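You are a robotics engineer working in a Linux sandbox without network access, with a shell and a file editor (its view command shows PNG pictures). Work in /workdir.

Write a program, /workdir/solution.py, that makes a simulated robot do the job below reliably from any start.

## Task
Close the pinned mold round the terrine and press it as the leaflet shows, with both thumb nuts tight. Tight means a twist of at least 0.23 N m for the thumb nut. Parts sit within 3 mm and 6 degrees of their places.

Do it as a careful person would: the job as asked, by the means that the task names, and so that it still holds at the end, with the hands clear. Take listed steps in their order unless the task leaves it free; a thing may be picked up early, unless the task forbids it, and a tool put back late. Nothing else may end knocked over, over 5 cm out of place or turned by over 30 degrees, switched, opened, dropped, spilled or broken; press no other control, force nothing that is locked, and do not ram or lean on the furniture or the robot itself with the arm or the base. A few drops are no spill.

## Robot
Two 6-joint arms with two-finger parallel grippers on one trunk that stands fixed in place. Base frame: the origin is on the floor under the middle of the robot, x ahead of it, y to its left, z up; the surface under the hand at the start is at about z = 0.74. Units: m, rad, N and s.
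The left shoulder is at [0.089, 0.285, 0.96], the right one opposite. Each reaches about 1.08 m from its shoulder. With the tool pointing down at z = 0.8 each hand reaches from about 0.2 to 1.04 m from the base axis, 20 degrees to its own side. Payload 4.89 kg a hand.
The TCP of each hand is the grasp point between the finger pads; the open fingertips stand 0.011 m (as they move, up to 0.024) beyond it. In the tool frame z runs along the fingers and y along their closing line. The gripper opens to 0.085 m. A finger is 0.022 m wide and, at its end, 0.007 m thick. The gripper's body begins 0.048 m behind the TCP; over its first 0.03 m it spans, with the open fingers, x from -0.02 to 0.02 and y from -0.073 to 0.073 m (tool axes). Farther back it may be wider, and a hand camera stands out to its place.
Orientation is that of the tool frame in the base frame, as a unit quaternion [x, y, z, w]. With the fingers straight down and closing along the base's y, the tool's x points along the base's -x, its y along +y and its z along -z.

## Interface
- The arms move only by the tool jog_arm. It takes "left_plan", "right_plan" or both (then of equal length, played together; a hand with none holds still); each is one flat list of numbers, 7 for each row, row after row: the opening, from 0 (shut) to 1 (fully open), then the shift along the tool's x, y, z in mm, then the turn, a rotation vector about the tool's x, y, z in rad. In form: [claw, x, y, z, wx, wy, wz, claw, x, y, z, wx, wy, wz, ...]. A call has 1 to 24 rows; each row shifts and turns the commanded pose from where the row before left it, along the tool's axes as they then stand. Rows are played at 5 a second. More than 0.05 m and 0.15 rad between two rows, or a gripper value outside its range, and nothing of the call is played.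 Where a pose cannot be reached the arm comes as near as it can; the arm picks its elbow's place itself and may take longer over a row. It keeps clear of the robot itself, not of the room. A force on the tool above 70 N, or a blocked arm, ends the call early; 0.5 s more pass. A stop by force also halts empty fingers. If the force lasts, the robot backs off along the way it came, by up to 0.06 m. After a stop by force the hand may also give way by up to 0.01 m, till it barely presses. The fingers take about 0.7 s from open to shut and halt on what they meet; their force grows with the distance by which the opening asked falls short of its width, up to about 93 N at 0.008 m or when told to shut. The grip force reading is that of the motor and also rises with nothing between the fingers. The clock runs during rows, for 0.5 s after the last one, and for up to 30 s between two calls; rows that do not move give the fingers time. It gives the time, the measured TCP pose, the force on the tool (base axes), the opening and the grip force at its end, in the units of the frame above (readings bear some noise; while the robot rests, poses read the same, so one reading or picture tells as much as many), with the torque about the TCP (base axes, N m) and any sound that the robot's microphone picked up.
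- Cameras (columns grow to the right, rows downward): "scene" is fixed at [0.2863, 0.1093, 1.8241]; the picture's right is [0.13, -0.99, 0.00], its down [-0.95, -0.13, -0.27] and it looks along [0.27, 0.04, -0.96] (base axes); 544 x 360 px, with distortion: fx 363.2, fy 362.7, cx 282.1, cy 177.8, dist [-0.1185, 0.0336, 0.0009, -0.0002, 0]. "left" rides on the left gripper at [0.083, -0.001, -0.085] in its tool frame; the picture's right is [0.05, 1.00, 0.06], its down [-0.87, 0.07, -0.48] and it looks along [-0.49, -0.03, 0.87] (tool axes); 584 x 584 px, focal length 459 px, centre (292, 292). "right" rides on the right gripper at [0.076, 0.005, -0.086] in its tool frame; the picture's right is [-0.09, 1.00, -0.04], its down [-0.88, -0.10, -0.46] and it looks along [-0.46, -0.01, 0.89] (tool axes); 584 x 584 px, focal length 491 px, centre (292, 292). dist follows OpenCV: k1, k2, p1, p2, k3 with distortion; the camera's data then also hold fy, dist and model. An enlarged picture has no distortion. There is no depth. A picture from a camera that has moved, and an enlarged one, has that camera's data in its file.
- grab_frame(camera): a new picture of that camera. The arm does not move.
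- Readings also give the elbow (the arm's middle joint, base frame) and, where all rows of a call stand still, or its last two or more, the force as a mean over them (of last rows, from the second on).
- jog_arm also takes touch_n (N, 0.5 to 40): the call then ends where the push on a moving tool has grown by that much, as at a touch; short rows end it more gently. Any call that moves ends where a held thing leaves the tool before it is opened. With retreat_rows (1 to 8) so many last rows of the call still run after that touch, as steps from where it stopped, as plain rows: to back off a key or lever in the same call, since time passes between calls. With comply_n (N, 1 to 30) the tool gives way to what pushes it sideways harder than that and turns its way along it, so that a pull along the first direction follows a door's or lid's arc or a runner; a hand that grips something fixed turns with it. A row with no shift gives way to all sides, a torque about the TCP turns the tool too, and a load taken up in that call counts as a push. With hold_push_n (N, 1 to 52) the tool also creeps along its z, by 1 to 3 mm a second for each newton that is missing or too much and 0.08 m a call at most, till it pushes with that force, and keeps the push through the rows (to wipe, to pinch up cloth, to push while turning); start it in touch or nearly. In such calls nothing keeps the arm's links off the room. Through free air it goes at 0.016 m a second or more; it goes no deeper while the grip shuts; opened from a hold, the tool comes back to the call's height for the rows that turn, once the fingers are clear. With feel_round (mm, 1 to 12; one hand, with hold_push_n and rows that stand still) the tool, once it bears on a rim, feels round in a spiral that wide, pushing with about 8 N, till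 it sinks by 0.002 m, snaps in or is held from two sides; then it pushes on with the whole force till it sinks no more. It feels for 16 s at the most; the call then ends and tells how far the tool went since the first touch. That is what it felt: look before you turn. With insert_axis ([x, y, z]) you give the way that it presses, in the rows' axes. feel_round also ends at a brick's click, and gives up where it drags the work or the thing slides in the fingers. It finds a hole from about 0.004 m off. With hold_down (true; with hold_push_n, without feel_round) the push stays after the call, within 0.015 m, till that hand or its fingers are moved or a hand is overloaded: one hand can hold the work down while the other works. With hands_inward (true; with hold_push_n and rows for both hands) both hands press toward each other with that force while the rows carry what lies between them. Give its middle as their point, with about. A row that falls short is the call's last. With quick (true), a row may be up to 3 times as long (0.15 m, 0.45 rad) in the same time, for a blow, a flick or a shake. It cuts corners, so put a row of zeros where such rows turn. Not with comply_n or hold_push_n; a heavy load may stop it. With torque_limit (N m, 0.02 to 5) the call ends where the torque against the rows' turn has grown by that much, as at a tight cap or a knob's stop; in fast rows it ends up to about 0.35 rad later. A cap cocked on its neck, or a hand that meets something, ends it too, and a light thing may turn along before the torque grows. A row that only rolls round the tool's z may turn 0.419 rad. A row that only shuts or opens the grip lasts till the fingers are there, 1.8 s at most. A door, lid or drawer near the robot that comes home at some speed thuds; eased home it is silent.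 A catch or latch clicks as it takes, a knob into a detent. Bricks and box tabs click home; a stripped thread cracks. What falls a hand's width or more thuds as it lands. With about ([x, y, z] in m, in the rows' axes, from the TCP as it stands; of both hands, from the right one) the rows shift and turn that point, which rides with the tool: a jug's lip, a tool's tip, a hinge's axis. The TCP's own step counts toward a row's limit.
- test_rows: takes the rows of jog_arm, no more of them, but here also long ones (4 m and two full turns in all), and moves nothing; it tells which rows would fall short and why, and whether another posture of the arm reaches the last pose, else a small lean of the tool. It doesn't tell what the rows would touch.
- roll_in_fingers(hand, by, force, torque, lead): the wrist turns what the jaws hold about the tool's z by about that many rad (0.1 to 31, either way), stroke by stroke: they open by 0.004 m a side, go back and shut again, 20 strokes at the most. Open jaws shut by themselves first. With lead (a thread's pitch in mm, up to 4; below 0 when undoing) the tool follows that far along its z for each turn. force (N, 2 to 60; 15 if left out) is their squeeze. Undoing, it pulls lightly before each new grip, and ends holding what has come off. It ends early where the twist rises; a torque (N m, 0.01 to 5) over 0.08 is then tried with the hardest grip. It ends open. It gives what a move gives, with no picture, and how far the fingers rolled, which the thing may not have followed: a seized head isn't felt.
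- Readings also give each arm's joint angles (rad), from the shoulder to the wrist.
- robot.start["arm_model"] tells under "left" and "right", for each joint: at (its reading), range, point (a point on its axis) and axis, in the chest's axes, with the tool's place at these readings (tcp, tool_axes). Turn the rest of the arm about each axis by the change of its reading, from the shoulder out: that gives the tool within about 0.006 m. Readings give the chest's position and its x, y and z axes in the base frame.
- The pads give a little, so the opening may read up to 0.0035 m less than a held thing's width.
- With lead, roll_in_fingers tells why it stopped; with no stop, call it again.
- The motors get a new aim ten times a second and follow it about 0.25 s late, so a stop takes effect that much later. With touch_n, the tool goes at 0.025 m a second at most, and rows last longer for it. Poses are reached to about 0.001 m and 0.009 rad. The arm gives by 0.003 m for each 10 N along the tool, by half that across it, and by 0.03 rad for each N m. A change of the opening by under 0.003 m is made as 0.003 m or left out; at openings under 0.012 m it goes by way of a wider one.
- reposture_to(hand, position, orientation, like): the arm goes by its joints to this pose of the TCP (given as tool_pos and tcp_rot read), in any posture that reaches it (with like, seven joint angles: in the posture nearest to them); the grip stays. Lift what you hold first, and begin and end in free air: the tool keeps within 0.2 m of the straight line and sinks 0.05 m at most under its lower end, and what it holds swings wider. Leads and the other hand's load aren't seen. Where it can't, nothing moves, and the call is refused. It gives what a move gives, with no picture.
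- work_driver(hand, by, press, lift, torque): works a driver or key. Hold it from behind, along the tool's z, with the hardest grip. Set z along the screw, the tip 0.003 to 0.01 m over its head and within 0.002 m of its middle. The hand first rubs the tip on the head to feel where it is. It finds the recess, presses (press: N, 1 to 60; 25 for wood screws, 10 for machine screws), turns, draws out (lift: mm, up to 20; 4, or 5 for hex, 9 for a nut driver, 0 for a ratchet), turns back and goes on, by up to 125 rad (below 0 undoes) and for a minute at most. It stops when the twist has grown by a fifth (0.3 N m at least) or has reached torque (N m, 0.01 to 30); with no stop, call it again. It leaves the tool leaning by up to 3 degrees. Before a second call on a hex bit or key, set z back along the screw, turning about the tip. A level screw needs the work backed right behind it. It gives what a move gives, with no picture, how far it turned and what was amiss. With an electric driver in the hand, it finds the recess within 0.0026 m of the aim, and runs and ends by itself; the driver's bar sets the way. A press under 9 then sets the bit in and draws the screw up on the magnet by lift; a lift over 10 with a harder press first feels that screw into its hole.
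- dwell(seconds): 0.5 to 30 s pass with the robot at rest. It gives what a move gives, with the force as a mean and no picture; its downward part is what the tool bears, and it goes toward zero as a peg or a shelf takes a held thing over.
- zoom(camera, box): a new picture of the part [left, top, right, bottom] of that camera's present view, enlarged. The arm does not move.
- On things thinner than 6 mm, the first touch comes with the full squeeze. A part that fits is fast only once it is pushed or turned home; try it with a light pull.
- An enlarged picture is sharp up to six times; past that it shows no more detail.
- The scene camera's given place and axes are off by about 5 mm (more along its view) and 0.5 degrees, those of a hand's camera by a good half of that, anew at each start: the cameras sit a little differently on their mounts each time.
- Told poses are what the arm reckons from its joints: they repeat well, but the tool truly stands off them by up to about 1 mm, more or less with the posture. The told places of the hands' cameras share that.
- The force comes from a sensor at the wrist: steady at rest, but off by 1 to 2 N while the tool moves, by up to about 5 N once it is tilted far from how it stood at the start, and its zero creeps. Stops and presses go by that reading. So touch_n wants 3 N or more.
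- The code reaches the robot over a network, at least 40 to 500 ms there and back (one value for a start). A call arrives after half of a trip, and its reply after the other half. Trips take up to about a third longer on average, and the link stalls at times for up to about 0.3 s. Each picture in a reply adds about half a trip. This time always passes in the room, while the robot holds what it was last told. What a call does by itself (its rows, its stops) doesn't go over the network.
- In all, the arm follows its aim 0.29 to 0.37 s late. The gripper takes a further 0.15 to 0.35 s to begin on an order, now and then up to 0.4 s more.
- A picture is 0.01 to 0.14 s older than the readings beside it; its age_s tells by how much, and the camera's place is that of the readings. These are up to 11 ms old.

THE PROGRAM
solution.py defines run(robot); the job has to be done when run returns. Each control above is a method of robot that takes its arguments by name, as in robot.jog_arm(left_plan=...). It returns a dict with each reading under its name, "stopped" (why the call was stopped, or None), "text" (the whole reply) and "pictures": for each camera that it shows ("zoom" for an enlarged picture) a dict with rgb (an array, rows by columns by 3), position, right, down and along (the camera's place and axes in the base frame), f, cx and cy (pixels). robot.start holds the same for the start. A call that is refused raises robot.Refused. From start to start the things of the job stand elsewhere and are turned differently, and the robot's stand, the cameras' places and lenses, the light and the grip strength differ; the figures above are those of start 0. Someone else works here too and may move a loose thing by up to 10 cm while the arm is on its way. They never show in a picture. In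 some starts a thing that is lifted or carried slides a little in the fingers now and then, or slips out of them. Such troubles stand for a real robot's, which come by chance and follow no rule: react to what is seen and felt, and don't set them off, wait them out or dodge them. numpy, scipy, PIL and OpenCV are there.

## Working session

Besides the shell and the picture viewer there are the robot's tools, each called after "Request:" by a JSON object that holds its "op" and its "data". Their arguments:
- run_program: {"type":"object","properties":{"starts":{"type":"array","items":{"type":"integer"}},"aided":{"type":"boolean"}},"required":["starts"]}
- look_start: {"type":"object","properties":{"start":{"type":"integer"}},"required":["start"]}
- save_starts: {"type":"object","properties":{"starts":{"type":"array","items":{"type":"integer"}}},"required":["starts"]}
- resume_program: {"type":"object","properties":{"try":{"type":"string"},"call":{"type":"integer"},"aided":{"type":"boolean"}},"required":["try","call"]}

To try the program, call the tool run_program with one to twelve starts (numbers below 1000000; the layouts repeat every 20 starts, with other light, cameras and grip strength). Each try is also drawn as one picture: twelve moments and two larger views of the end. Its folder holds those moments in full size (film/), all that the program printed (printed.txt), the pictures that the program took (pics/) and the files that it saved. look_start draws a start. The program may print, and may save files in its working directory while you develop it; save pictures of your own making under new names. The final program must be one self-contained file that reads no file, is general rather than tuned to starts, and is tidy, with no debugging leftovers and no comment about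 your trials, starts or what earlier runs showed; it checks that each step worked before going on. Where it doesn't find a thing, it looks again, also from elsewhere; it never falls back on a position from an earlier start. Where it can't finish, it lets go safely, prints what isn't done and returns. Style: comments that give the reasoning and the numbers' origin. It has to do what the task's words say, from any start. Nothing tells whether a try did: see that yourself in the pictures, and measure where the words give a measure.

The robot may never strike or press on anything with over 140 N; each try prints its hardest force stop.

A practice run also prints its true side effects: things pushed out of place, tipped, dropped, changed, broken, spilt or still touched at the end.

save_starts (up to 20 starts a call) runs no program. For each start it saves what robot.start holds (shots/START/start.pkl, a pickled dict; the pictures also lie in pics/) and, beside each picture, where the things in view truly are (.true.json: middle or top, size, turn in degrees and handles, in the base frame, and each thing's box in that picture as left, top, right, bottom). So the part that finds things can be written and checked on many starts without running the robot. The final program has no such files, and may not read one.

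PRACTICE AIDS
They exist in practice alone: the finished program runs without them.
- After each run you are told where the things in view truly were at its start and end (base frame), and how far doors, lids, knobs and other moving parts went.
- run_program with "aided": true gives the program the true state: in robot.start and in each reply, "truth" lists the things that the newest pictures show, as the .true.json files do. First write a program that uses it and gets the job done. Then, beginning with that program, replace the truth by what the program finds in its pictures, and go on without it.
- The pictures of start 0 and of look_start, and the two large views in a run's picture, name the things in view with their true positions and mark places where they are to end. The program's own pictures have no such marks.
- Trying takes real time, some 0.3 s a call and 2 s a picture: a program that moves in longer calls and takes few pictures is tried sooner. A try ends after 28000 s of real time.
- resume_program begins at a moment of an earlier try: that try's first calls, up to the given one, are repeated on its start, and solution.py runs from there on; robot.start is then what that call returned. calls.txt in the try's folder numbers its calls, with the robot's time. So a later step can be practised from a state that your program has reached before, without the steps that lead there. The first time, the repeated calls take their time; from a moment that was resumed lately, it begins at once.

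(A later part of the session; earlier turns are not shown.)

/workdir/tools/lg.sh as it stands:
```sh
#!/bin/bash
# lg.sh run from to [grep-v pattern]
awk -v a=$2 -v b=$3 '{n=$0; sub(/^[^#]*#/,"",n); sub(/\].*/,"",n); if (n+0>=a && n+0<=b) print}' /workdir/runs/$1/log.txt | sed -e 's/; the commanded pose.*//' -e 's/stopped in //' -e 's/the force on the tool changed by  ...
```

```bash
cd /workdir; cat src/h_job.py
```

```text
# ---------------------------------------------------------------------------
# The job
# ---------------------------------------------------------------------------

# How far above its seat a part first meets what guides it.
ENTRY = {"terrine": 0, "long wall": PAD_TOP - PLATE_TOP, "short wall": WALL_HEIGHT + 3, "pin": PIN_SHAFT,
         "plate": PLATE_TOP + WALL_HEIGHT + PIN_HEAD - PAD_TOP - TERRINE_HEIGHT, "bar": STUD_TOP - SHOULDER,
         "spacer": STUD_TOP - SHOULDER - BAR_HEIGHT, "nut": STUD_TOP - SHOULDER - BAR_HEIGHT - SPACER_HEIGHT}

# A short wall has under 1 mm of play and no chamfer, so it goes in askew: rolled, one lower corner after the
# other passes between the long walls; pitched, its knuckles pass their ends. Rows: x, y, height, roll, pitch.
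ASKEW = [(0, -1.5, 68, -0.08, 0), (0, -1.5, 62.5, -0.08, 0), (0, 1.3, 61.5, -0.08, 0), (0, 1.3, 57.5, -0.08, 0),
         (0, 0, 52, 0, 0), (-0.7, 0, 38, 0, 0.06), (-0.7, 0, 27, 0, 0.06), (0.3, 0, 18, 0, 0)]

# A part that catches is tried again, ever farther aside, in steps of about its play.
ASIDES = [(0, 0)] * 2 + [(far * x, far * y) for far in (0.8, 1.6, 2.6) for x, y in ((0, 1), (0, -1), (1, 0), (-1, 0))]

# Where a part can be held: the point between the pads, how far the fingers may reach below it, the part's
# width there, the room that the open fingers leave, the directions they can close in, a cost, which grows
# with the way from the part's centre of mass, and how far over its seat the part has to be let go.
Hold = collections.namedtuple("Hold", "point below width room closings cost drop", defaults=[0, 0])
BY_X, BY_Y, BY_Z = ([axis, -axis] for axis in np.eye(3))
YAWS = np.radians(np.arange(0, 360, 30))
ANY_WAY = [turn(z=yaw)[:3, 1] for yaw in YAWS]
HOLDS = {
    "terrine": [Hold((0, 0, 31), 16, 58, 24, BY_Y)],
    # A long wall stands only 8 mm over the terrine, too little for a safe hold. Held 11.5 mm deep,
    # it is let go once its foot is in the slot, and slides down the rest.
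    "long wall": [Hold((x, 0, 56), 5.5, 3.6, 12, BY_Y, abs(x) / 50, 4.3) for x in (0, -25, 25)]
    + [Hold((0, 0, 58.5), 3.3, 3.6, 12, BY_Y, 5)],
    "short wall": [Hold((6, 33 * side, 54), 8, 16, 10, BY_Y) for side in SIDES]
    + [Hold((-9.3, 11 * side, 58.5), 3.3, 3.6, 12, BY_X, 2) for side in SIDES],
    "pin": [Hold((0, 0, 78), 9, 13.8, 10, ANY_WAY)],
    "plate": [Hold((0, 0, 28), 10, 16, 14, BY_Y)],
    "bar": [Hold((x, 0, 7), 5, 24, 14, BY_Y, abs(x) / 50) for x in (0, -25, 25, -50, 50)],
    "spacer": [Hold((0, 0, 7), 5, 22, 12, ANY_WAY)],
    "nut": [Hold((0, 0, 11.5), 8.5, 32, 12, ANY_WAY[::2])],
}
# These do for a part that has fallen or is hemmed in. They leave its usual hold free for the other hand.
SPARE_HOLDS = {
    "terrine": [],
    "long wall": [Hold((x * side, 0, z), below, width, room, closings, x / 50 - below / 3) for side in SIDES
                  for x, z, below, width, room, closings in (
                      (45, 31, 5, 62, 12, BY_Z), (70, 31, 5, 62, 12, BY_Z), (102, 15.2, 4, 30.5, 8, BY_Z),
                      (98, 15.2, -3.2, 30.5, 8, BY_Z), (55, 52, 8, 3.6, 10, BY_Y), (78, 52, 8, 3.6, 10, BY_Y))],
    "short wall": [Hold((0, 33 * side, 44), 6, 16, 10, BY_Y) for side in SIDES]
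    + [Hold((0, 34 * side, 46.5), 4, 31, 8, BY_Z, 3) for side in SIDES]
    + [Hold((-9.3, 0, 14), below, 62.6, 12, BY_Y, 5 - below / 3) for below in (7, 1.3)],
    "pin": [Hold((0, 0, z), 1.5 + z / 16, 5, 8, BY_Y, (45 - z) / 20) for z in (45, 30, 15)],
    "plate": [Hold((x * end, 23 * side, 4), 8, 8, 10, BY_Z, x / 50) for x in (50, 72) for end in SIDES for side in SIDES],
    "bar": [Hold((x * side, 0, 6), below, width, 10, closings, x / 50) for x in (80, 105, 130) for side in SIDES
            for below, width, closings in ((4, 24, BY_Y), (8, 12, BY_Z))],
    "spacer": [Hold((0, 0, 12.5), 9, 22, 10, BY_Y), Hold((0, 0, 6), 6, 12, 8, BY_Z, 2)],
    "nut": [Hold((0, 0, 15), 12, 33, 10, ANY_WAY), Hold((0, 0, 9), 7, 33, 10, ANY_WAY, 1), Hold((0, 0, 8.5), 8, 17, 8, BY_Z, 2)],
}
# These are too small for two hands, but settle on their feet from a tilt of up to 39 degrees.
SQUAT = ("spacer", "nut")
LEANS = np.radians([0, -10, 10, -20, 20, -32, 32])

# The studs' pitch, and how far a nut is turned on before the fingers first let go of it.
PITCH, FIRST_TURN = 2.0, 4.0
# The press is so light that a twist of about 0.35 N m can turn it on the table. So rolling only seats a nut,
# and for the last turn the hand pushes the press down with 30 N, about twice its weight.
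SEATING_TWIST, PUSH = 0.15, 30
# A seated nut judders, and the stop goes by the peaks, which are up to twice the steady twist.
# This peak leaves some 0.4 N m, where 0.23 N m count as tight.
PEAK_TWIST = 0.8


class Grip:
    """One way to hold a part: the tool's pose in the part's frame, and the openings that go with it."""

    def __init__(self, size, hold, closing, lean, up=(0, 0, 1)):
        self.width, self.drop = size * hold.width, size * hold.drop
        self.opening = min(self.width + hold.room, FULL_OPENING)
        # A leaning finger, 22 mm wide, reaches deepest with a corner.
        beyond = (size * hold.below - 11 * abs(np.sin(lean))) / np.cos(lean)
        self.pinch = shift(z=fingertip(self.width) - beyond)
        plumb, across = shift(*size * np.array(hold.point)), unit(np.cross(up, closing))
        plumb[:3, :3] = np.column_stack([across, closing, np.cross(across, closing)])
        self.tool = plumb @ turn(y=lean) @ inverse(self.pinch)
        self.cost = 3 * abs(lean) + hold.cost

    def tips(self):
        """Points just inside the open fingers' ends and up their edges, in the tool frame."""
        return [(edge * x, side * (self.opening / 2 + 3), fingertip(self.opening) - back)
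                for x, back in ((7, 2), (10.5, 5), (10.5, 20), (10.5, 35)) for edge in SIDES for side in SIDES]

    def squared(self, held):
        """The nearest pose in the hand that flat pads allow: the part can only slide two ways and swivel."""
        off = inverse(self.pinch) @ held @ self.tool @ self.pinch
        return self.pinch @ shift(off[0, 3], 0, off[2, 3]) @ turn(y=rotvec(off)[1]) @ inverse(self.tool @ self.pinch)


class Transfer:
    """One part's way, in one hand and one grip, to its goal in the base's frame."""

    def __init__(self, bench, hand, part, grip, goal):
        self.bench, self.hand, self.part, self.grip, self.goal = bench, hand, part, grip, goal

    def confirm(self, views, play):
        """Looks at the part once more, since someone may have moved it."""
        views.append(self.hand.look())
        place, lines = self.part.middle(), self.bench.refine(self.part, views, play)
        if match([line for line in lines if line.view is views[-1]] or lines) < FOUND:
            self.bench.empty.append(place)
            raise Setback(f"the {self.part.kind} is not where it was")

    def over_part(self, height):
        pose = self.part.pose @ self.grip.tool
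        return way_out(pose, height) @ pose

    def grasp(self, views):
        hand, part, grip = self.hand, self.part, self.grip
        take, hand.asked = self.over_part(0), FULL_OPENING
        self.bench.tried.append(take)
        rise = max(80, self.bench.table + 190 - take[2, 3])
        # The first look is from back along the fingers: there the part is in view however the hand leans.
        behind = take @ shift(z=rise / min(take[2, 2], -0.6))
        if tilt_of(part.pose) > 0.09:
            # How high a fallen part lies shows only with a look from the side.
            aside = shift(*90 * unit(take[:2, 1]))
            self.bench.travel(hand, max(aside @ behind, inverse(aside) @ behind, key=hand.reaches))
            views.append(hand.look())
        self.bench.travel(hand, behind)
        self.confirm(views, 8)
        self.bench.travel(hand, self.over_part(rise))
        # The second look is from where the fingertips are 15 mm over the part.
        height = apply(part.pose, part.corners())[:, 2].max() + 15 + fingertip(0) - self.over_part(0)[2, 3]
        hand.asked = grip.opening
        hand.approach(self.over_part(height))
        self.confirm(views, 2)
        # On the last millimetres the fingertips may touch what a thin part lies on.
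        if hand.feel(self.over_part(height - 10), self.over_part(0), step=5, force=6):
            if hand.pose[2, 3] > self.over_part(3)[2, 3]:
                raise Setback(f"the {hand.name} hand met something on its way")
            hand.go(shift(z=0.7) @ hand.pose)
        # The terrine is squeezed just enough to carry it; all else is rigid and gets the full grip.
        hand.open_to(grip.width - 3.5 if part.kind == "terrine" else 0)
        if abs(hand.opening - grip.width) > min(6, grip.width / 2):
            raise Setback(f"the fingers did not close on the {part.kind}")
        hand.load, self.bench.stray = part.at(grip.squared(inverse(hand.pose) @ part.pose)), None

    def take(self):
        hand, part, grip = self.hand, self.part, self.grip
        self.bench.watch(self.bench.other(hand))
        self.grasp([])
        # Slowly and straight at first, which draws a pin out of its rack.
        hand.go(shift(z=60) @ hand.pose, step=12)
        if part.kind == "terrine":
            loaf, squeeze = part.shapes[0], [1, hand.opening / grip.width, 1]
            hand.load.shapes = [Box(loaf.low * squeeze, loaf.high * squeeze, loaf.radius, False)]

    def take_from(self, giver):
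        """Takes the part out of the other hand, which then backs away along its fingers."""
        views = [giver.look()]
        giver.pose = views[0].tool
        self.grasp(views)
        giver.load = None
        giver.open_to(giver.opening + 16)
        giver.go(giver.pose @ shift(z=-70), step=20)
        self.bench.stand_by(giver)

    def over_goal(self, x=0, y=0, height=0, roll=0, pitch=0):
        return self.bench.base.pose @ self.goal @ shift(x, y, height) @ turn(roll, pitch) @ inverse(self.hand.load.pose)

    def held_off(self):
        """How far the part in the hand is beside its goal, and how high over it."""
        off = offsets(self.bench.base.pose @ self.goal, self.part, self.hand.pose @ self.hand.load.pose)
        return norm(off[:, :2]).max(), off[:, 2].mean()

    def measure(self):
        """Finds how the part sits in the fingers."""
        bench, hand, load = self.bench, self.hand, self.hand.load
        held = self.grip.squared(load.pose)
        # The taller a part is, the nearer its rim it is held, and the more it can sway between the pads.
        sway, spin = load.corners()[:, 2].max() / 6000, 0.1 if load.kind == "nut" else 0.01
        pose = Unknown(held, [3, 0.4, 3, sway, 0.08, spin], inverse(held) @ self.grip.pinch)
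        scans = [{0: play, 2: play, 4: play / 50} for play in (0.5, 2.5, 8)]
        slides = [{2: down, 4: swivel} for swivel in (0, 0.2, -0.2) for down in (0, 12, 24) if down or swivel]
        load.pose = bench.examine(hand, load, pose, scans, slides)
        # A part that has swivelled makes the hand lean over the seat, where there may be no room for that.
        put = self.over_goal()
        if norm(rotvec(load.pose @ self.grip.tool)) > 0.15:
            if not hand.reaches(put) or hand.crowding(put, hand.opening, bench.obstacles(self.part)) >= BLOCKED:
                raise Setback(f"the {load.kind} has swivelled too far in the fingers")

    def line_up(self, height):
        """Brings the part to a height over its goal, until a look finds that it has not slid on the way."""
        for _ in range(4):
            self.hand.approach(self.over_goal(height=height + 6), self.over_goal(height=height))
            self.measure()
            if self.held_off()[0] < 1.5:
                break

    def lower(self, x, y):
        """Lowers the part, a little aside of the measured line, until it rests on something."""
        hand, kind, size = self.hand, self.part.kind, self.bench.size
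        entry = size * ENTRY[kind]
        if kind == "terrine":
            # Half the 7 N that would dent it.
            return hand.feel(self.over_goal(height=-3), step=1, force=3.5)
        if self.grip.drop:
            return hand.feel(self.over_goal(x, y, self.grip.drop), step=1, force=3.5)
        way = [self.over_goal(x, y, entry - 4)]
        if kind == "short wall":
            way = [self.over_goal(x + row[0], y + row[1], size * row[2], *row[3:]) for row in ASKEW]
        if not hand.feel(*way, step=1.5, force=5) and kind != "nut":
            hand.feel(self.over_goal(x, y, -5), step=3, force=6 if kind == "plate" else 10)

    def is_home(self):
        """The lowest ledge that a part can catch on is 3.5 mm over its seat; for a pin it is 6 mm, and a stud has none."""
        ledge = {"pin": 3.5, "spacer": 6}.get(self.part.kind, 2)
        # Fingers that hold a part deeper than planned land that much sooner, and it slides down the rest.
        deeper = -(self.hand.load.pose @ self.grip.tool)[2, 3]
        return self.held_off()[1] < max(ledge, self.grip.drop + 1, self.grip.drop + 1 + deeper)

    def start_thread(self):
        """Turns the nut on under a light push, and tells by a pull whether the thread has taken it."""
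        hand, stud = self.hand, self.bench.base.pose @ self.goal
        poses = [stud @ turn(z=-angle) @ inverse(stud) @ hand.pose for angle in np.arange(0.14, FIRST_TURN, 0.14)]
        hand.play(hand.rows(poses, 48, 0.148), hold_push_n=5, insert_axis=[float(way) for way in -hand.pose[2, :3]])
        pressed = hand.pose
        # The arm gives 0.3 mm a newton: 1.5 mm take the push off, and as much again makes a pull of 5 N.
        hand.go(shift(z=1.5) @ pressed)
        taken = hand.feel(shift(z=8) @ pressed, step=0.5, force=4)
        if taken:
            hand.go(shift(z=1.5) @ pressed)
        return taken

    def put_in(self):
        hand, kind = self.hand, self.part.kind
        self.bench.travel(hand, self.over_goal())
        self.bench.watch(self.bench.other(hand))
        self.measure()
        # Close over its hole, the hole's rim would pass for a pin's tip.
        height = self.bench.size * ENTRY[kind] + (22 if kind == "pin" else 5)
        for x, y in ASIDES:
            self.line_up(height)
            self.lower(x, y)
            if self.start_thread() if kind == "nut" else self.is_home():
                return
            hand.go(shift(z=height - self.held_off()[1]) @ hand.pose, step=8)
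        raise Setback(f"the {kind} does not go in")

    def let_go(self):
        bench, hand = self.bench, self.hand
        hand.load, bench.stray = None, bench.stray or self.part.at(hand.pose @ inverse(self.grip.tool))
        hand.open_to(max(self.grip.width, hand.opening) + 7)
        rise = bench.aloft(hand, shift(z=25) @ hand.pose)[2, 3] - hand.pose[2, 3]
        hand.go(bench.aloft(hand, way_out(hand.pose, rise) @ hand.pose), step=20)

    def put_back(self):
        """Leaves the hand empty and clear, with the part in its place on the table if the fingers still have it."""
        try:
            if self.hand.load:
                pose = self.part.pose @ inverse(self.hand.load.pose)
                self.bench.travel(self.hand, pose)
                if not self.hand.feel(shift(z=60) @ pose, shift(z=12) @ pose, step=4, force=5):
                    self.hand.feel(shift(z=-12) @ pose, step=1, force=3.5)
        finally:
            self.let_go()

    def set_aside(self):
        try:
            self.take()
            self.part.pose = self.bench.base.pose @ self.goal
        finally:
            self.put_back()

    def inspect(self):
        """Where the part stays once it is let go. All but a nut should sink to their seats, and the terrine surely lies flat."""
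        kind, left = self.part.kind, inverse(self.bench.base.pose) @ self.part.pose
        if kind != "nut":
            left[2, 3] = self.goal[2, 3]
        scans = [{0: play, 1: play, 5: play / 150} for play in (2, 6)]
        if kind == "terrine":
            guess = Unknown(self.goal, [3, 3, 0.3, 0, 0, 0.05])
        else:
            guess, scans = Unknown(left, [1.5, 1.5, 2, 0.02, 0.02, 0.02]), scans + [{0: 2, 1: 2, 2: 6}]
        stays = self.bench.examine(self.hand, self.part, guess, scans)
        if not sits_in(self.goal, self.part, stays):
            raise Setback(f"the {kind} did not stay in its place")
        return stays

    def carry_out(self):
        bench, part = self.bench, self.part
        try:
            if not self.hand.load:
                self.take()
            self.put_in()
        except Setback:
            self.put_back()
            raise
        part.pose = self.hand.pose @ self.hand.load.pose
        self.let_go()
        bench.count_placed(part, self.inspect())


def offsets(goal, part, pose):
    """The ways from the places of a part's corners in a goal to where they are."""
    off, corners = inverse(goal) @ pose, part.corners()
    if SYMMETRY[part.kind] not in (1, 2):
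        off = off @ turn(z=-yaw_of(off))
    return apply(off, corners) - corners


def alike(kind, seat):
    """The poses in which a part fills a seat equally well."""
    turns = SYMMETRY[kind] or 12
    return [seat @ turn(z=2 * np.pi * index / turns) for index in range(turns)]


def sits_in(seat, part, pose):
    """The task allows 3 mm. The terrine gets less, since the walls come down 3 mm from it; a nut is run down later."""
    beside, above = {"terrine": (2.2, 3), "nut": (3, STUD_TOP)}.get(part.kind, (3, 2.6))
    return any(norm(off[:, :2]).max() < beside and np.abs(off[:, 2]).max() < above
               for off in (offsets(goal, part, pose) for goal in alike(part.kind, seat)))


def grips_for(size, part, spare):
    """The usual grips, if the part is fairly upright; with spare also, as second choices, all others that it offers from above."""
    up = part.pose[2, :3]
    holds = [(hold, (0, 0, 1)) for hold in HOLDS[part.kind] if up[2] > 0.85]
    holds += [(hold._replace(cost=hold.cost + 2), up) for hold in SPARE_HOLDS[part.kind] if spare]
    return [Grip(size, hold, closing, lean, top) for hold, top in holds for lean in LEANS
            for closing in hold.closings if abs(closing @ up) < 0.7]


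def choose(bench, parts, seats, spare=False):
    """The cheapest part, hand, grip and turn of a seat: upright, on the hand's own side and clear of all else."""
    options, points = [], {part: bench.obstacles(part) for part in parts}
    for part, hand in itertools.product(parts, (hand for hand in bench.hands if hand is not bench.giver)):
        # A part that stands on the base is in the way of its like.
        cost = max(-hand.side * part.pose[1, 3], 0) / 60 - 10 * bench.base.covers(part.middle()[None] * [1, 1, 0], 0)[0]
        # Fingers that close level come down equally deep on both sides.
        options += [(cost + grip.cost + 6 * abs((part.pose @ grip.tool)[2, 1]), part, hand, grip)
                    for grip in grips_for(bench.size, part, spare)]
    watchers = {hand: unit(bench.lookout(bench.other(hand))[:2, 3] - bench.base.pose[:2, 3]) for hand in bench.hands}
    lowest, best = BLOCKED / 2, None
    for cost, part, hand, grip in sorted(options, key=lambda option: option[0]):
        take = part.pose @ grip.tool
        if cost > lowest or not bench.suits(hand, take, 60) or bench.buried(take, grip.tips()):
            continue
        cost += sum(apart(take, tried) < 10 for tried in bench.tried)
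        cost += hand.crowding(take, grip.opening, bench.giver.body().tops() if bench.giver else points[part])
        for goal in (goal for seat in seats for goal in alike(part.kind, seat)):
            put = bench.base.pose @ goal @ shift(z=grip.drop) @ grip.tool
            # The two cameras tell most, and the fingers hide least, with some 120 degrees between their views.
            total = cost + 0.5 * abs(put[:2, 0] @ watchers[hand] + 0.45) + 0.05 * abs(hand.winding(put) - hand.winding(take))
            total += max(-hand.side * apply(put, WRIST)[1], 0) / 200 + 10 * tilt_of(goal)
            room_to_turn = spare or part.kind != "nut" or hand.winding(put) > FIRST_TURN - 2.7
            if total < lowest and room_to_turn and bench.suits(hand, put, 150):
                total += hand.crowding(put, grip.width + 7, points[part])
                if total < lowest:
                    lowest, best = total, Transfer(bench, hand, part, grip, goal)
    return best


def hand_over(bench, kind, seat):
    """One hand picks up a fallen part and holds it upright, high in front of the robot, where the other hand takes it."""
    meetings = [inverse(bench.base.pose) @ shift(520, 0, bench.table + 300) @ turn(z=yaw) for yaw in YAWS]
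    fallen = [part for part in bench.parts(kind) if tilt_of(part.pose) > 1 and kind not in SQUAT]
    giving = choose(bench, fallen, meetings[:12 // (SYMMETRY[kind] or 12)], spare=True)
    if giving is None:
        return None
    giver, part, taking = giving.hand, giving.part, None
    lying = part.at(part.pose)
    try:
        giving.take()
        bench.stand_by(bench.other(giver))
        bench.travel(giver, giving.over_goal())
        bench.giver, part.pose = giver, giver.pose @ giver.load.pose
        taking = choose(bench, [part], [seat])
        if taking is None:
            raise Setback(f"the other hand cannot take the {kind} over")
        taking.take_from(giver)
    except Setback:
        part.pose = lying.pose
        if taking:
            taking.let_go()
            bench.stand_by(taking.hand)
        giving.put_back()
        raise
    finally:
        bench.giver = None
    # Should it have to be put back, it is stood where it lay.
    part.pose = shift(*lying.middle()[:2], bench.table) @ turn(z=yaw_of(part.pose))
    return taking


def detour(bench, kind, seat):
    """Looks again. If still no grip suits both a part's place and its seat, it is set down where it can be taken better."""
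    bench.survey()
    if bench.parts(kind) and choose(bench, bench.parts(kind), [seat]) is None:
        rests = [turn(y=0.5)] * (kind in SQUAT) + FALLEN.get(kind, [])[:2]
        poses = [UPRIGHT] + [turn(z=yaw) @ bench.parts(kind)[0].resting(rest).pose for rest in rests for yaw in YAWS[::3]]
        places = [inverse(bench.base.pose) @ place @ pose for place in bench.bare_places(kind) for pose in poses]
        transfer = choose(bench, bench.parts(kind), places, spare=True)
        if transfer:
            transfer.set_aside()
    return choose(bench, bench.parts(kind), [seat])


def fit_part(bench, kind, seat):
    # After a setback the part may prove to be in its seat after all.
    for part in bench.parts(kind):
        if sits_in(bench.base.pose @ seat, part, part.pose):
            bench.count_placed(part, inverse(bench.base.pose) @ part.pose)
            return
    transfer = hand_over(bench, kind, seat) or choose(bench, bench.parts(kind), [seat]) or detour(bench, kind, seat)
    if transfer is None:
        raise Setback(f"no {kind} was found that a hand can get at")
    transfer.carry_out()


def tighten(bench, kind, seat):
    """Runs a started nut down its stud, centring the hand anew between calls, since the base may creep."""
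    nut = bench.seated(kind, seat)
    hand, grip = bench.hands[int(nut.now()[1, 3] < 0)], Grip(bench.size, HOLDS[kind][0], BY_Y[0], 0)
    height = (inverse(bench.base.pose @ seat) @ nut.now())[2, 3]

    def around():
        return shift(*apply(bench.base.pose @ seat, [0, 0, height])) @ grip.tool

    def measured():
        pose = Unknown(seat @ shift(z=height), [0.5, 0.5, 3, 0, 0, 1])
        spins = [{5: spin} for spin in np.radians([20, -20, 10, -10, 30])]
        return bench.examine(hand, nut, pose, [{2: 2}, {2: 16}], spins)[2, 3] - seat[2, 3]

    def roll():
        hand.read(hand.call("roll_in_fingers", hand=hand.name, by=31, force=20, torque=SEATING_TWIST, lead=PITCH))
        return "rose to the torque" in hand.stopped

    def last_turn():
        """The fingers shut within the call, so that the twist is counted from a quiet reading; a second builds up the push."""
        hand.play([[0] * 7] * 6 + [[0] * 6 + [0.07]] * 18, hold_push_n=PUSH, torque_limit=PEAK_TWIST)
        return "torque grew" in hand.stopped

    def ends_on_seat(turning):
        nonlocal height
        hand.approach(around())
        before = hand.pose[2, 3]
        resisted = turning()
        height -= before - hand.pose[2, 3]
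        hand.open_to(grip.opening)
        height = measured()
        return resisted and height < 2.5

    bench.watch(bench.other(hand))
    hand.asked = grip.opening
    bench.travel(hand, shift(z=50) @ around())
    height = measured()
    try:
        # The stud has about 50 rad of thread, and a call rolls about 16.
        for _ in range(7):
            if ends_on_seat(roll) and ends_on_seat(last_turn):
                bench.tight_nuts += 1
                return
        raise Setback("a thumb nut does not come tight")
    finally:
        hand.go(shift(z=60) @ hand.pose, step=20)


def remaining(bench):
    """The steps that are still to do, in the leaflet's order."""
    seats = [(kind, bench.sized(seat)) for kind in SEATS for seat in SEATS[kind]]
    return ([(fit_part, kind, seat) for kind, seat in seats if not bench.seated(kind, seat)]
            + [(tighten, kind, seat) for kind, seat in seats if kind == "nut"][bench.tight_nuts:])


def run(robot):
    bench, setbacks, unsure = Bench(robot), collections.Counter(), True
    while remaining(bench) and setbacks[len(remaining(bench))] < 6:
        try:
            if unsure:
                bench.survey()
            work, kind, seat = remaining(bench)[0]
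            work(bench, kind, seat)
            unsure = False
        except Setback as trouble:
            print(f"Setback: {trouble}")
            setbacks[len(remaining(bench))] += 1
            unsure = True
    with contextlib.suppress(Setback):
        for hand in bench.outer_first():
            bench.stand_by(hand)
    undone = [f"{'tighten' if work is tighten else 'fit'} {kind}" for work, kind, _ in remaining(bench)]
    print(f"Not done: {', '.join(undone)}" if undone else "The mold is closed and pressed, and both thumb nuts are tight.")
```

```bash
cd /workdir; cat src/f_hand.py; ls runs | tail -9
```

```text
# ---------------------------------------------------------------------------
# Moving
# ---------------------------------------------------------------------------

FULL_OPENING = 85.0
BLOCKED = 100.0
# By robot.start["arm_model"] the wrist lies 242 mm behind the TCP, 134 mm beside the arm's plane
# and 100 mm beyond the forearm's end.
WRIST = (0, 0, -242)


class Setback(Exception):
    """Something did not go as planned; the step may be tried again."""


class Hand:
    """One arm with its gripper and its camera."""

    def __init__(self, robot, name):
        self.robot, self.name, self.side = robot, name, 1 if name == "left" else -1
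        start = robot.start
        self.shoulder = 1000 * (np.array(start["chest position"]) + start["arm_model"][name]["point"][0])
        # The load is what the fingers hold, with its pose in the tool frame.
        self.asked, self.load = FULL_OPENING, None
        self.read(start)
        self.told_mount = inverse(self.pose) @ camera_pose(start["pictures"][name])
        # The task gives a hand camera's error as about 3 mm, more along its view, and 0.3 degrees.
        self.mount = Unknown(self.told_mount, [3, 3, 7, 0.006, 0.006, 0.006])

    def call(self, control, **arguments):
        try:
            return getattr(self.robot, control)(**arguments)
        except self.robot.Refused as refusal:
            raise Setback(f"the robot refused a call: {refusal}") from refusal

    def read(self, reply):
        self.pose = shift(*1000 * np.array(reply[f"{self.name}_tool_pos"]))
        self.pose[:3, :3] = Rotation.from_quat(reply[f"{self.name}_tcp_rot"]).as_matrix()
        self.opening = 1000 * reply[f"{self.name}_opening"]
        self.stopped = reply["stopped"] or ""
        # The thinnest part, a wall, keeps the fingers over 3 mm apart. On the terrine they are not told to shut,
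        # and that light grip is at times reported as lost while it holds: there its weight of 4 to 7 N decides.
        unladen = "left the tool" in self.stopped and reply[f"{self.name}_wrist_force"][2] > -2.5
        if self.load and (unladen if self.load.kind == "terrine" else self.opening < 1.5):
            lost, self.load = self.load, None
            raise Setback(f"the {lost.kind} slipped out of the fingers")
        return reply

    def body(self, pose=None, opening=None):
        shapes = hand_shapes(self.opening if opening is None else opening, self.told_mount[:3, 3])
        return Body("hand", shapes, self.pose if pose is None else pose)

    def azimuth(self, pose):
        wrist = apply(pose, WRIST) - self.shoulder
        return np.arctan2(wrist[1], wrist[0]) + self.side * np.arcsin(min(134 / norm(wrist[:2]), 1))

    def wrist_joints(self, pose):
        azimuth, last = self.azimuth(pose), apply(pose, WRIST)
        across = np.array([-np.sin(azimuth), np.cos(azimuth), 0])
        middle = last - 100 * unit(np.cross(pose[:3, 2], across))
        return np.array([middle + 134 * self.side * across, middle, last])

    def reaches(self, pose):
        """A quick check that keeps short of the stretched arm (817 mm), the wrist's stop (3.05 rad) and the straight wrist."""
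        joints, arm = self.wrist_joints(pose), turn(z=-self.azimuth(pose))
        forearm_end, (outward, across, up) = apply(arm, joints[0] - self.shoulder), apply(arm, pose[:3, 2])
        roll = np.arccos(np.clip(unit(joints[1] - joints[2]) @ pose[:3, 0], -1, 1))
        return (forearm_end[0] > 150 and norm(forearm_end) < 803 and max(abs(self.winding(pose)), roll) < 2.9
                and abs(across) < 0.87 and outward > -0.6 and up < 0.1)

    def winding(self, pose):
        """The tool's turn about the vertical, counted from the arm's plane."""
        upright = pose @ DOWN
        return wrap(np.arctan2(upright[1, 0] - upright[0, 1], upright[0, 0] + upright[1, 1]) - self.azimuth(pose))

    def way(self, start, goal, step, swing):
        """Poses on the straight line, at most step mm and swing rad apart, that never turn through the wrist's stop."""

        def numbers(pose):
            heading = self.azimuth(pose) + self.winding(pose)
            return np.array([*pose[:3, 3], *rotvec(pose @ DOWN @ turn(z=-heading))[:2], heading])

        first, last = numbers(start), numbers(goal)
        for count in itertools.count(int(max(norm(last[:3] - first[:3]) / step, norm(last[3:] - first[3:]) / swing)) + 2):
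            poses = [shift(*at[:3]) @ turn(*at[3:5]) @ turn(z=at[5]) @ DOWN for at in np.linspace(first, last, count)]
            if all(norm(rotvec(inverse(before) @ after)) <= swing for before, after in zip(poses, poses[1:])):
                return poses[1:]

    def rows(self, goals, step, swing):
        rows, last = [], self.pose
        for goal in goals:
            for pose in self.way(last, goal, step, swing):
                move, last = inverse(last) @ pose, pose
                rows.append([self.asked / FULL_OPENING, *move[:3, 3], *rotvec(move)])
        return rows

    def plan(self, rows):
        return {f"{self.name}_plan": [float(number) for row in rows for number in row]}

    def play(self, rows, **options):
        """Plays the rows, 24 to a call, and tells whether they all ran."""
        for first in range(0, len(rows), 24):
            if self.read(self.call("jog_arm", **self.plan(rows[first:first + 24]), **options))["stopped"]:
                return False
        return True

    def move(self, goals, step, swing, **options):
        """Tells whether the whole way ran. It goes on after a false report that the load is lost."""
        for _ in range(8):
            if self.play(self.rows(goals, step, swing), **options) or "left the tool" not in self.stopped:
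                break
            goals = goals[-1:]
        return not self.stopped

    def go(self, pose, step=48.0):
        """Moves through free air."""
        for _ in range(3):
            if not self.move([pose], step, 0.148):
                raise Setback(f"the {self.name} hand was stopped: {self.stopped}")
            if norm(self.pose[:3, 3] - pose[:3, 3]) < 5:
                return
        raise Setback(f"the {self.name} arm fell short")

    def feel(self, *poses, step, force):
        """Moves until the push has grown by a force, and tells whether it did."""
        return not self.move(poses, step, 0.04, touch_n=force)

    def approach(self, *poses):
        """Moves near things, where nothing should be in the way but a touch must do no harm."""
        if self.feel(*poses, step=5, force=6):
            raise Setback(f"the {self.name} hand met something on its way")

    def open_to(self, opening):
        self.asked = float(np.clip(opening, 0, FULL_OPENING))
        for _ in range(4):
            if self.play([[self.asked / FULL_OPENING, 0, 0, 0, 0, 0, 0]] * 2):
                break

    def look(self, point=None, radius=None):
        """A picture without distortion: all that the camera sees, or what lies within a radius of a point."""
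        picture = self.robot.start["pictures"][self.name]
        size = np.array(np.shape(picture["rgb"])[1::-1])
        box = [0, 0, *size]
        if point is not None:
            seen = apply(inverse(self.pose @ self.mount()), point)
            half = min(radius * picture["f"] / seen[2], size.min() / 2)
            middle = np.clip(seen[:2] / seen[2] * picture["f"] + size / 2, half, size - half)
            box = [*(middle - half), *(middle + half)]
        return View(self.call("zoom", camera=self.name, box=[int(side) for side in box])["pictures"]["zoom"], self)

    def aimed(self, point, heading, slant, distance):
        """The pose whose camera looks at a point from the side that heading names, slant rad off the vertical."""
        mount = self.mount()
        turned = turn(z=heading + np.pi) @ DOWN @ turn(y=-np.arcsin(mount[0, 2]) - slant)
        return shift(*(point - apply(turned @ mount, [0, 0, distance]))) @ turned

    def crowding(self, pose, opening, points):
        """A cost that grows as the hand, coming down, passes closer to any of the points."""
        # The wrist's joints are about 65 mm in radius; only a leaning hand brings them low.
        for joint in self.wrist_joints(pose):
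            if np.any(norm(points[points[:, 2] > joint[2] - 75, :2] - joint[:2]) < 75):
                return BLOCKED
        body, cost = self.body(pose, opening), 0
        points = points[(norm(points[:, :2] - pose[:2, 3]) < 250) & (points[:, 2] > pose[2, 3] - 80)]
        for gap, price in ((10, 0.3), (5, 0.7), (2.5, 2), (1, 6), (0, BLOCKED)):
            points = points[body.lands_on(points, gap, way_out(pose, 150)[:3, 3])]
            if not len(points):
                break
            cost = price
        return cost
033_start71
034_start112
034_start67
034_start77
034_start78
034_start79
034_start82
034_start83
034_start91
```

```bash
cd /workdir; grep -n -i "setback\|met something" runs/034_start82/log.txt runs/034_start82/printed.txt | cut -c1-200; grep -n "roll_in" runs/034_start82/log.txt | cut -c1-120
```

```text
runs/034_start82/log.txt:287:[ 655.6 #358] SETBACK the bar is not where it was
runs/034_start82/log.txt:451:[1166.3 #572] SETBACK the left hand met something on its way
runs/034_start82/log.txt:512:[1467.3 #675] SETBACK the right hand met something on its way
runs/034_start82/printed.txt:1:Setback: the bar is not where it was
runs/034_start82/printed.txt:3:Setback: the left hand met something on its way
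runs/034_start82/printed.txt:6:Setback: the right hand met something on its way
439:[1051.6 #549]   TEXT roll_in_fingers fingers rolled: 18.85 | strokes: 7
443:[1139.4 #557]   STOP roll_in_fingers the twist at the wrist rose to the torque asked for
444:[1139.4 #557]   TEXT roll_in_fingers fingers rolled: 13.352 | strokes: 7 | stopped: the twist at the wrist rose to t
486:[1256.1 #632]   STOP roll_in_fingers the twist at the wrist rose to the torque asked for
487:[1256.1 #632]   TEXT roll_in_fingers fingers rolled: 0.0 | strokes: 2 | stopped: the twist at the wrist rose to the 
500:[1358.0 #653]   TEXT roll_in_fingers fingers rolled: 18.151 | strokes: 7
504:[1440.1 #660]   STOP roll_in_fingers the twist at the wrist rose to the torque asked for
505:[1440.1 #660]   TEXT roll_in_fingers fingers rolled: 13.998 | strokes: 7 | stopped: the twist at the wrist rose to t
546:[1554.7 #732]   STOP roll_in_fingers the twist at the wrist rose to the torque asked for
547:[1554.7 #732]   TEXT roll_in_fingers fingers rolled: 0.0 | strokes: 2 | stopped: the twist at the wrist rose to the 
```

```bash
cd /workdir; tools/lg.sh 034_start82 555 573 | cut -c1-260; echo; tools/lg.sh 034_start82 630 648 | cut -c1-260; echo; tools/lg.sh 034_start82 659 676| cut -c1-260; sed -n '556,574p' runs/034_start82/calls.txt | cut -c1-200; cat exp/twist.py; cat exp/dev.py | head -80
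```

```text
[#556] feel l [523 23 897] err [0.1 -0.2 1 ] [-2 0 2] F [-0.4 -1 -0.8] w 41.8 
[#557] STOP roll_in_fingers the twist at the wrist rose to the torque asked for
[#557] TEXT roll_in_fingers fingers rolled: 13.352 | strokes: 7 | stopped: the twist at the wrist rose to the torque asked for
[#558] open_to 42.7 -> 41.8 F [-1 -0.6 -0.7]
[#560] INSPECT nut dbase [0.4 -0.7 0.5] [-0 0 1] dpart [-0 -0.2 -1.1] [0 0 475] OFF [-0 -0.2 0.7] [0 -0 475] nu154:0.85 ba277:0.78 nu22:0.51 ba402:0.63 [0.69, 0.69, 0.69, 0.69, 0.78]
[#561] feel l [523 23 893] err [0 -0.2 -0.7] [-4 -4 -4] F [0.7 -1.6 -0.4] w 41.8 
[#569] open_to 42.7 -> 43.1 F [0.1 -0.8 -0.2]
[#571] INSPECT nut dbase [-0.3 -0 0.3] [-0 -0 -1] dpart [-0.5 -0.2 13.4] [0 0 8] OFF [-0.5 -0.2 0.1] [-0 -0 8] nu112:0.60 ba228:0.81 nu61:0.66 ba401:0.63 [0.67, 0.67, 0.67, 0.67, 0.79]
[#572] feel l [521 25 870] err [-1.8 1.8 -23.7] [0 8 -1127] F [-0.2 -0.9 -1.8] w 43.1 TOUCH
[#572] SETBACK the left hand met something on its way
[#573] go l [521 25 930] err [-0.1 0.2 0.1] [-0 0 0] F [0 -0.7 -0.7] w 43.1 

[#630] INSPECT nut dbase [0.1 -0.5 0.1] [0 0 -1] dpart [-0.2 -0.3 -5.5] [0 0 79] OFF [-0.2 -0.3 0.2] [-0 0 79] nu128:0.86 ba260:0.80 nu81:0.72 ba401:0.64 [0.7, 0.7, 0.7, 0.7, 0.8]
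[#631] feel l [523 24 892] err [0.1 0.1 -0.9] [4 -4 -2] F [-0.3 -0.3 -0.1] w 42.8 
[#632] STOP roll_in_fingers the twist at the wrist rose to the torque asked for
[#632] TEXT roll_in_fingers fingers rolled: 0.0 | strokes: 2 | stopped: the twist at the wrist rose to the torque asked for
[#633] open_to 42.7 -> 44.3 F [-0.6 -1.5 -0.6]
[#635] INSPECT nut dbase [-0.2 -0.4 0.1] [0 0 -0] dpart [-0.1 -0.2 -0.2] [0 0 39] OFF [-0.1 -0.2 0.2] [0 -0 39] nu153:0.85 ba290:0.78 nu34:0.52 ba399:0.64 [0.7, 0.7, 0.7, 0.7, 0.78]
[#636] feel l [523 23 894] err [-0.3 -0 -0 ] [0 -2 2] F [-0.7 -0.8 -0.8] w 44.3 
[#637] STOP jog_arm row 23 (left hand): the torque grew by the amount asked
[#644] open_to 42.7 -> 43.1 F [-0.8 -1 -0.7]
[#646] INSPECT nut dbase [-0.2 0 -0 ] [-0 -0 -1] dpart [-0.2 -0.3 14.1] [0 0 -31] OFF [-0.2 -0.3 0.1] [-0 -0 -31] nu115:0.75 ba299:0.77 nu65:0.65 ba399:0.64 [0.68, 0.68, 0.68, 0.68, 0.75]
[#647] go l [524 21 939] err [-0.3 0.9 -0.7] [-1 1 -17] F [-0.3 -0.6 -0.9] w 43.1 
[#647] TIGHTEN
[#648] go l [424 201 1099] err [0 -1 0.1] [-6 -7 4] F [-1.8 -2 -1.1] w 85.3 

[#659] feel r [462 -212 895] err [-0.3 0.4 -1.1] [0 -4 0] F [0 0.6 -0.1] w 41.8 
[#660] STOP roll_in_fingers the twist at the wrist rose to the torque asked for
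[#660] TEXT roll_in_fingers fingers rolled: 13.998 | strokes: 7 | stopped: the twist at the wrist rose to the torque asked for
[#661] open_to 42.7 -> 44.0 F [0 1.2 -0.9]
[#663] INSPECT nut dbase [0.4 0.3 0.4] [0 -0 -0] dpart [0.1 0.6 -0.5] [0 0 -429] OFF [0.1 0.6 -0.2] [-0 0 -429] nu158:0.76 ba288:0.68 nu40:0.69 ba389:0.68 [0.68, 0.68, 0.68, 0.68, 0.68]
[#664] feel r [463 -213 893] err [0.2 -0.3 0 ] [-2 -4 0] F [0.1 0.2 -1 ] w 44.0 
[#672] open_to 42.7 -> 42.8 F [-0.2 0.7 -0.5]
[#674] INSPECT nut dbase [-0.1 -0.2 0.2] [-0 0 0] dpart [0.6 0.3 13.7] [0 0 191] OFF [0.6 0.3 -0.4] [0 -0 191] nu114:0.70 ba131:0.80 nu71:0.83 ba386:0.69 [0.69, 0.69, 0.69, 0.69, 0.75]
[#675] feel r [464 -214 874] err [1.8 -1.3 -19.7] [2 -4 -1119] F [-0.4 0.7 -0.5] w 42.8 TOUCH
[#675] SETBACK the right hand met something on its way
[#676] go r [464 -214 934] err [-0.4 -0.2 0.1] [-0 0 0] F [0.2 0.6 -0.2] w 42.8 
556 1073.0 s jog_arm
557 1139.4 s roll_in_fingers
558 1141.3 s jog_arm
559 1141.4 s zoom
560 1141.6 s zoom
561 1144.2 s jog_arm
562 1154.0 s jog_arm
563 1155.0 s jog_arm
564 1156.0 s jog_arm
565 1157.3 s jog_arm
566 1158.6 s jog_arm
567 1159.6 s jog_arm
568 1160.6 s jog_arm
569 1162.7 s jog_arm
570 1162.8 s zoom
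571 1163.0 s zoom
572 1166.3 s jog_arm
573 1167.9 s jog_arm
574 1173.5 s jog_arm

# ---- after the last turn: small nudges, to read the twist that the nut bears
def _tw(s, r, b, rows, **k):
    if 'torque_limit' not in k: return
    j = lambda: DEV['r'][s.name + '_joint angles'][-1]
    stopped, turned, j0, m = s.stopped, b - j(), j(), []
    for i in range(6):
        s.play([[0, 0, 0, 0, 0, 0, 0.025]]); m.append(DEV['r'][s.name + '_moment'][2])
    print(f'turned {turned:.2f} nudged {j0 - j():.2f} twist {np.mean(m):.2f}', m, stopped[:18]); s.stopped = stopped
wrapm(Hand, 'play', _tw, lambda s, *a, **k: DEV['r'] and DEV['r'][s.name + '_joint angles'][-1])


# ======================= DEV OVERLAY (never in the final file) =======================
import pickle, time, traceback
np.set_printoptions(precision=2, suppress=True, linewidth=200)
KINDS = {'terrine press base': 'base', 'pork terrine': 'terrine', 'long mold wall': 'long wall', 'short mold wall': 'short wall',
         'mold pin': 'pin', 'pressing plate': 'plate', 'press bar': 'bar', 'press spacer': 'spacer', 'thumb nut': 'nut'}
DEV = dict(n=0, t=0, truth=None, log=open('log.txt', 'w'), lines=[], pics=[], goal=np.eye(4), r=None)
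def log(*a):
    print(f"[{DEV['t']:6.1f} #{DEV['n']}]", *a, file=DEV['log'], flush=True)
def p6(T):
    return f"{T[:3, 3].round(1)} {(rotvec(T) * 1000).round(0)}"
class Spy:
    def __init__(s, robot): s._r = robot; s.start = robot.start; s.Refused = robot.Refused
    def __getattr__(s, name):
        def call(**kw):
            try: r = getattr(s._r, name)(**kw)
            except s.Refused as e:
                log('REFUSED', name, e); raise
            DEV['n'] += 1; DEV['t'] = r.get('t', DEV['t'])
            if 'left_wrist_force' in r: DEV['r'] = r
            if r.get('truth'): DEV['truth'] = r['truth']
            if name == 'zoom':
                DEV['pic'] = dict(n=DEV['n'], pic=dict(r['pictures']['zoom'], rgb=None), truth=r.get('truth'))
            if r.get('stopped') and 'as much as was asked' not in r['stopped']: log('  STOP', name, r['stopped'])
            extra = [l for l in r['text'].split('\n') if not l.startswith(("stops so far", "t:", 'left_', 'right_', 'chest', 'left joints', 'right joints')) and l != 'every row is in reach' and l != r.get('stopped')]
            if extra and name != 'zoom': log('  TEXT', name, ' | '.join(extra)[:400])
            return r
        return call
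def wrapm(cls, name, after=None, before=None):
    f = getattr(cls, name)
    def g(self, *a, **k):
        b = before(self, *a, **k) if before else None
        t0 = time.process_time(); r = None
        try:
            r = f(self, *a, **k)
            return r
        finally:
            DEV['cpu'] = time.process_time() - t0
            try:
                if after: after(self, r, b, *a, **k)
            except Exception: log('DEVERR', traceback.format_exc()[-300:])
    setattr(cls, name, g)
wrapm(Setback, '__init__', lambda s, r, b, *a: log('SETBACK', *a))
def drawv(view, lines):
    im = np.clip(view.rgb[..., ::-1] * min(1.6, 120 / np.median(view.rgb)), 0, 255).astype(np.uint8).copy()
    for l in lines:
        if l.view is view:
            for p, w in zip(l.pixels(), l.support()):
                cv2.circle(im, tuple(int(q) for q in np.round(p * 8)), 6, (0, 255, 0) if w > 0.4 else (0, 0, 255), -1, cv2.LINE_AA, 3)
    return im
_fit = fit
def fit(lines, *a, **k):
    DEV['lines'] = lines
    return _fit(lines, *a, **k)
_match = match
def match(lines):
    m = _match(lines); DEV.setdefault('m', []).append(round(m, 2)); return m
def vrec(v): return dict(v.rec, h=v.hand.name, opening=v.opening, told=v.hand.told_mount, mount=v.hand.mount(), error=v.error())
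def record(**k):
    with open('rec.pkl', 'ab') as f: pickle.dump(k, f)
def _vi(s, r, b, pic, hand): s.rec = DEV['pic']
wrapm(View, '__init__', _vi)
wrapm(Bench, '__init__', lambda s, *a: DEV.update(job=s))
def snap(tag, views=None, **more):
    draw = views is None
    views = views or list(dict.fromkeys(l.view for l in DEV['lines'])); J = DEV['job']
    record(tag=tag, n=DEV['n'], views=[vrec(v) for v in views], size=J.size, table=J.table, base=J.base.pose if J.base else None,
           bodies=[(b.kind, b.now()) for b in dict.fromkeys(l.body for l in DEV['lines'])], mounts=[h.mount() for h in J.hands], told=[h.told_mount for h in J.hands],
           placed=[(b.kind, b.now()) for b in J.placed], loose=[(b.kind, b.now()) for b in J.loose], **more)
    if views and draw:
        cv2.imwrite(f"o{DEV['n']:03d}_{tag.replace(' ', '')}.jpg", np.hstack([cv2.resize(drawv(v, DEV['lines']), (584, 584)) for v in views[:6]]))
def matches():
    return ' '.join(f"{l.body.kind[:2]}{len(l.points)}:{_match([l]):.2f}" for l in DEV['lines'])
def force(h): return np.array(DEV['r'][h.name + '_wrist_force']).round(1)
def _moved(self, r, b, *poses, **k):
    e = poses[-1].copy(); d = self.pose @ inverse(e); d[:3, 3] = self.pose[:3, 3] - e[:3, 3]
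    log('   ', 'feel' if 'force' in k else 'go', self.name[0], self.pose[:3, 3].round(0), 'err', p6(d), 'F', force(self), 'w', round(self.opening, 1), 'TOUCH' if r else '')
wrapm(Hand, 'go', _moved); wrapm(Hand, 'feel', _moved)
wrapm(Hand, 'open_to', lambda s, r, b, w: log('    open_to', round(w, 1), '->', round(s.opening, 1), 'F', force(s)))
```

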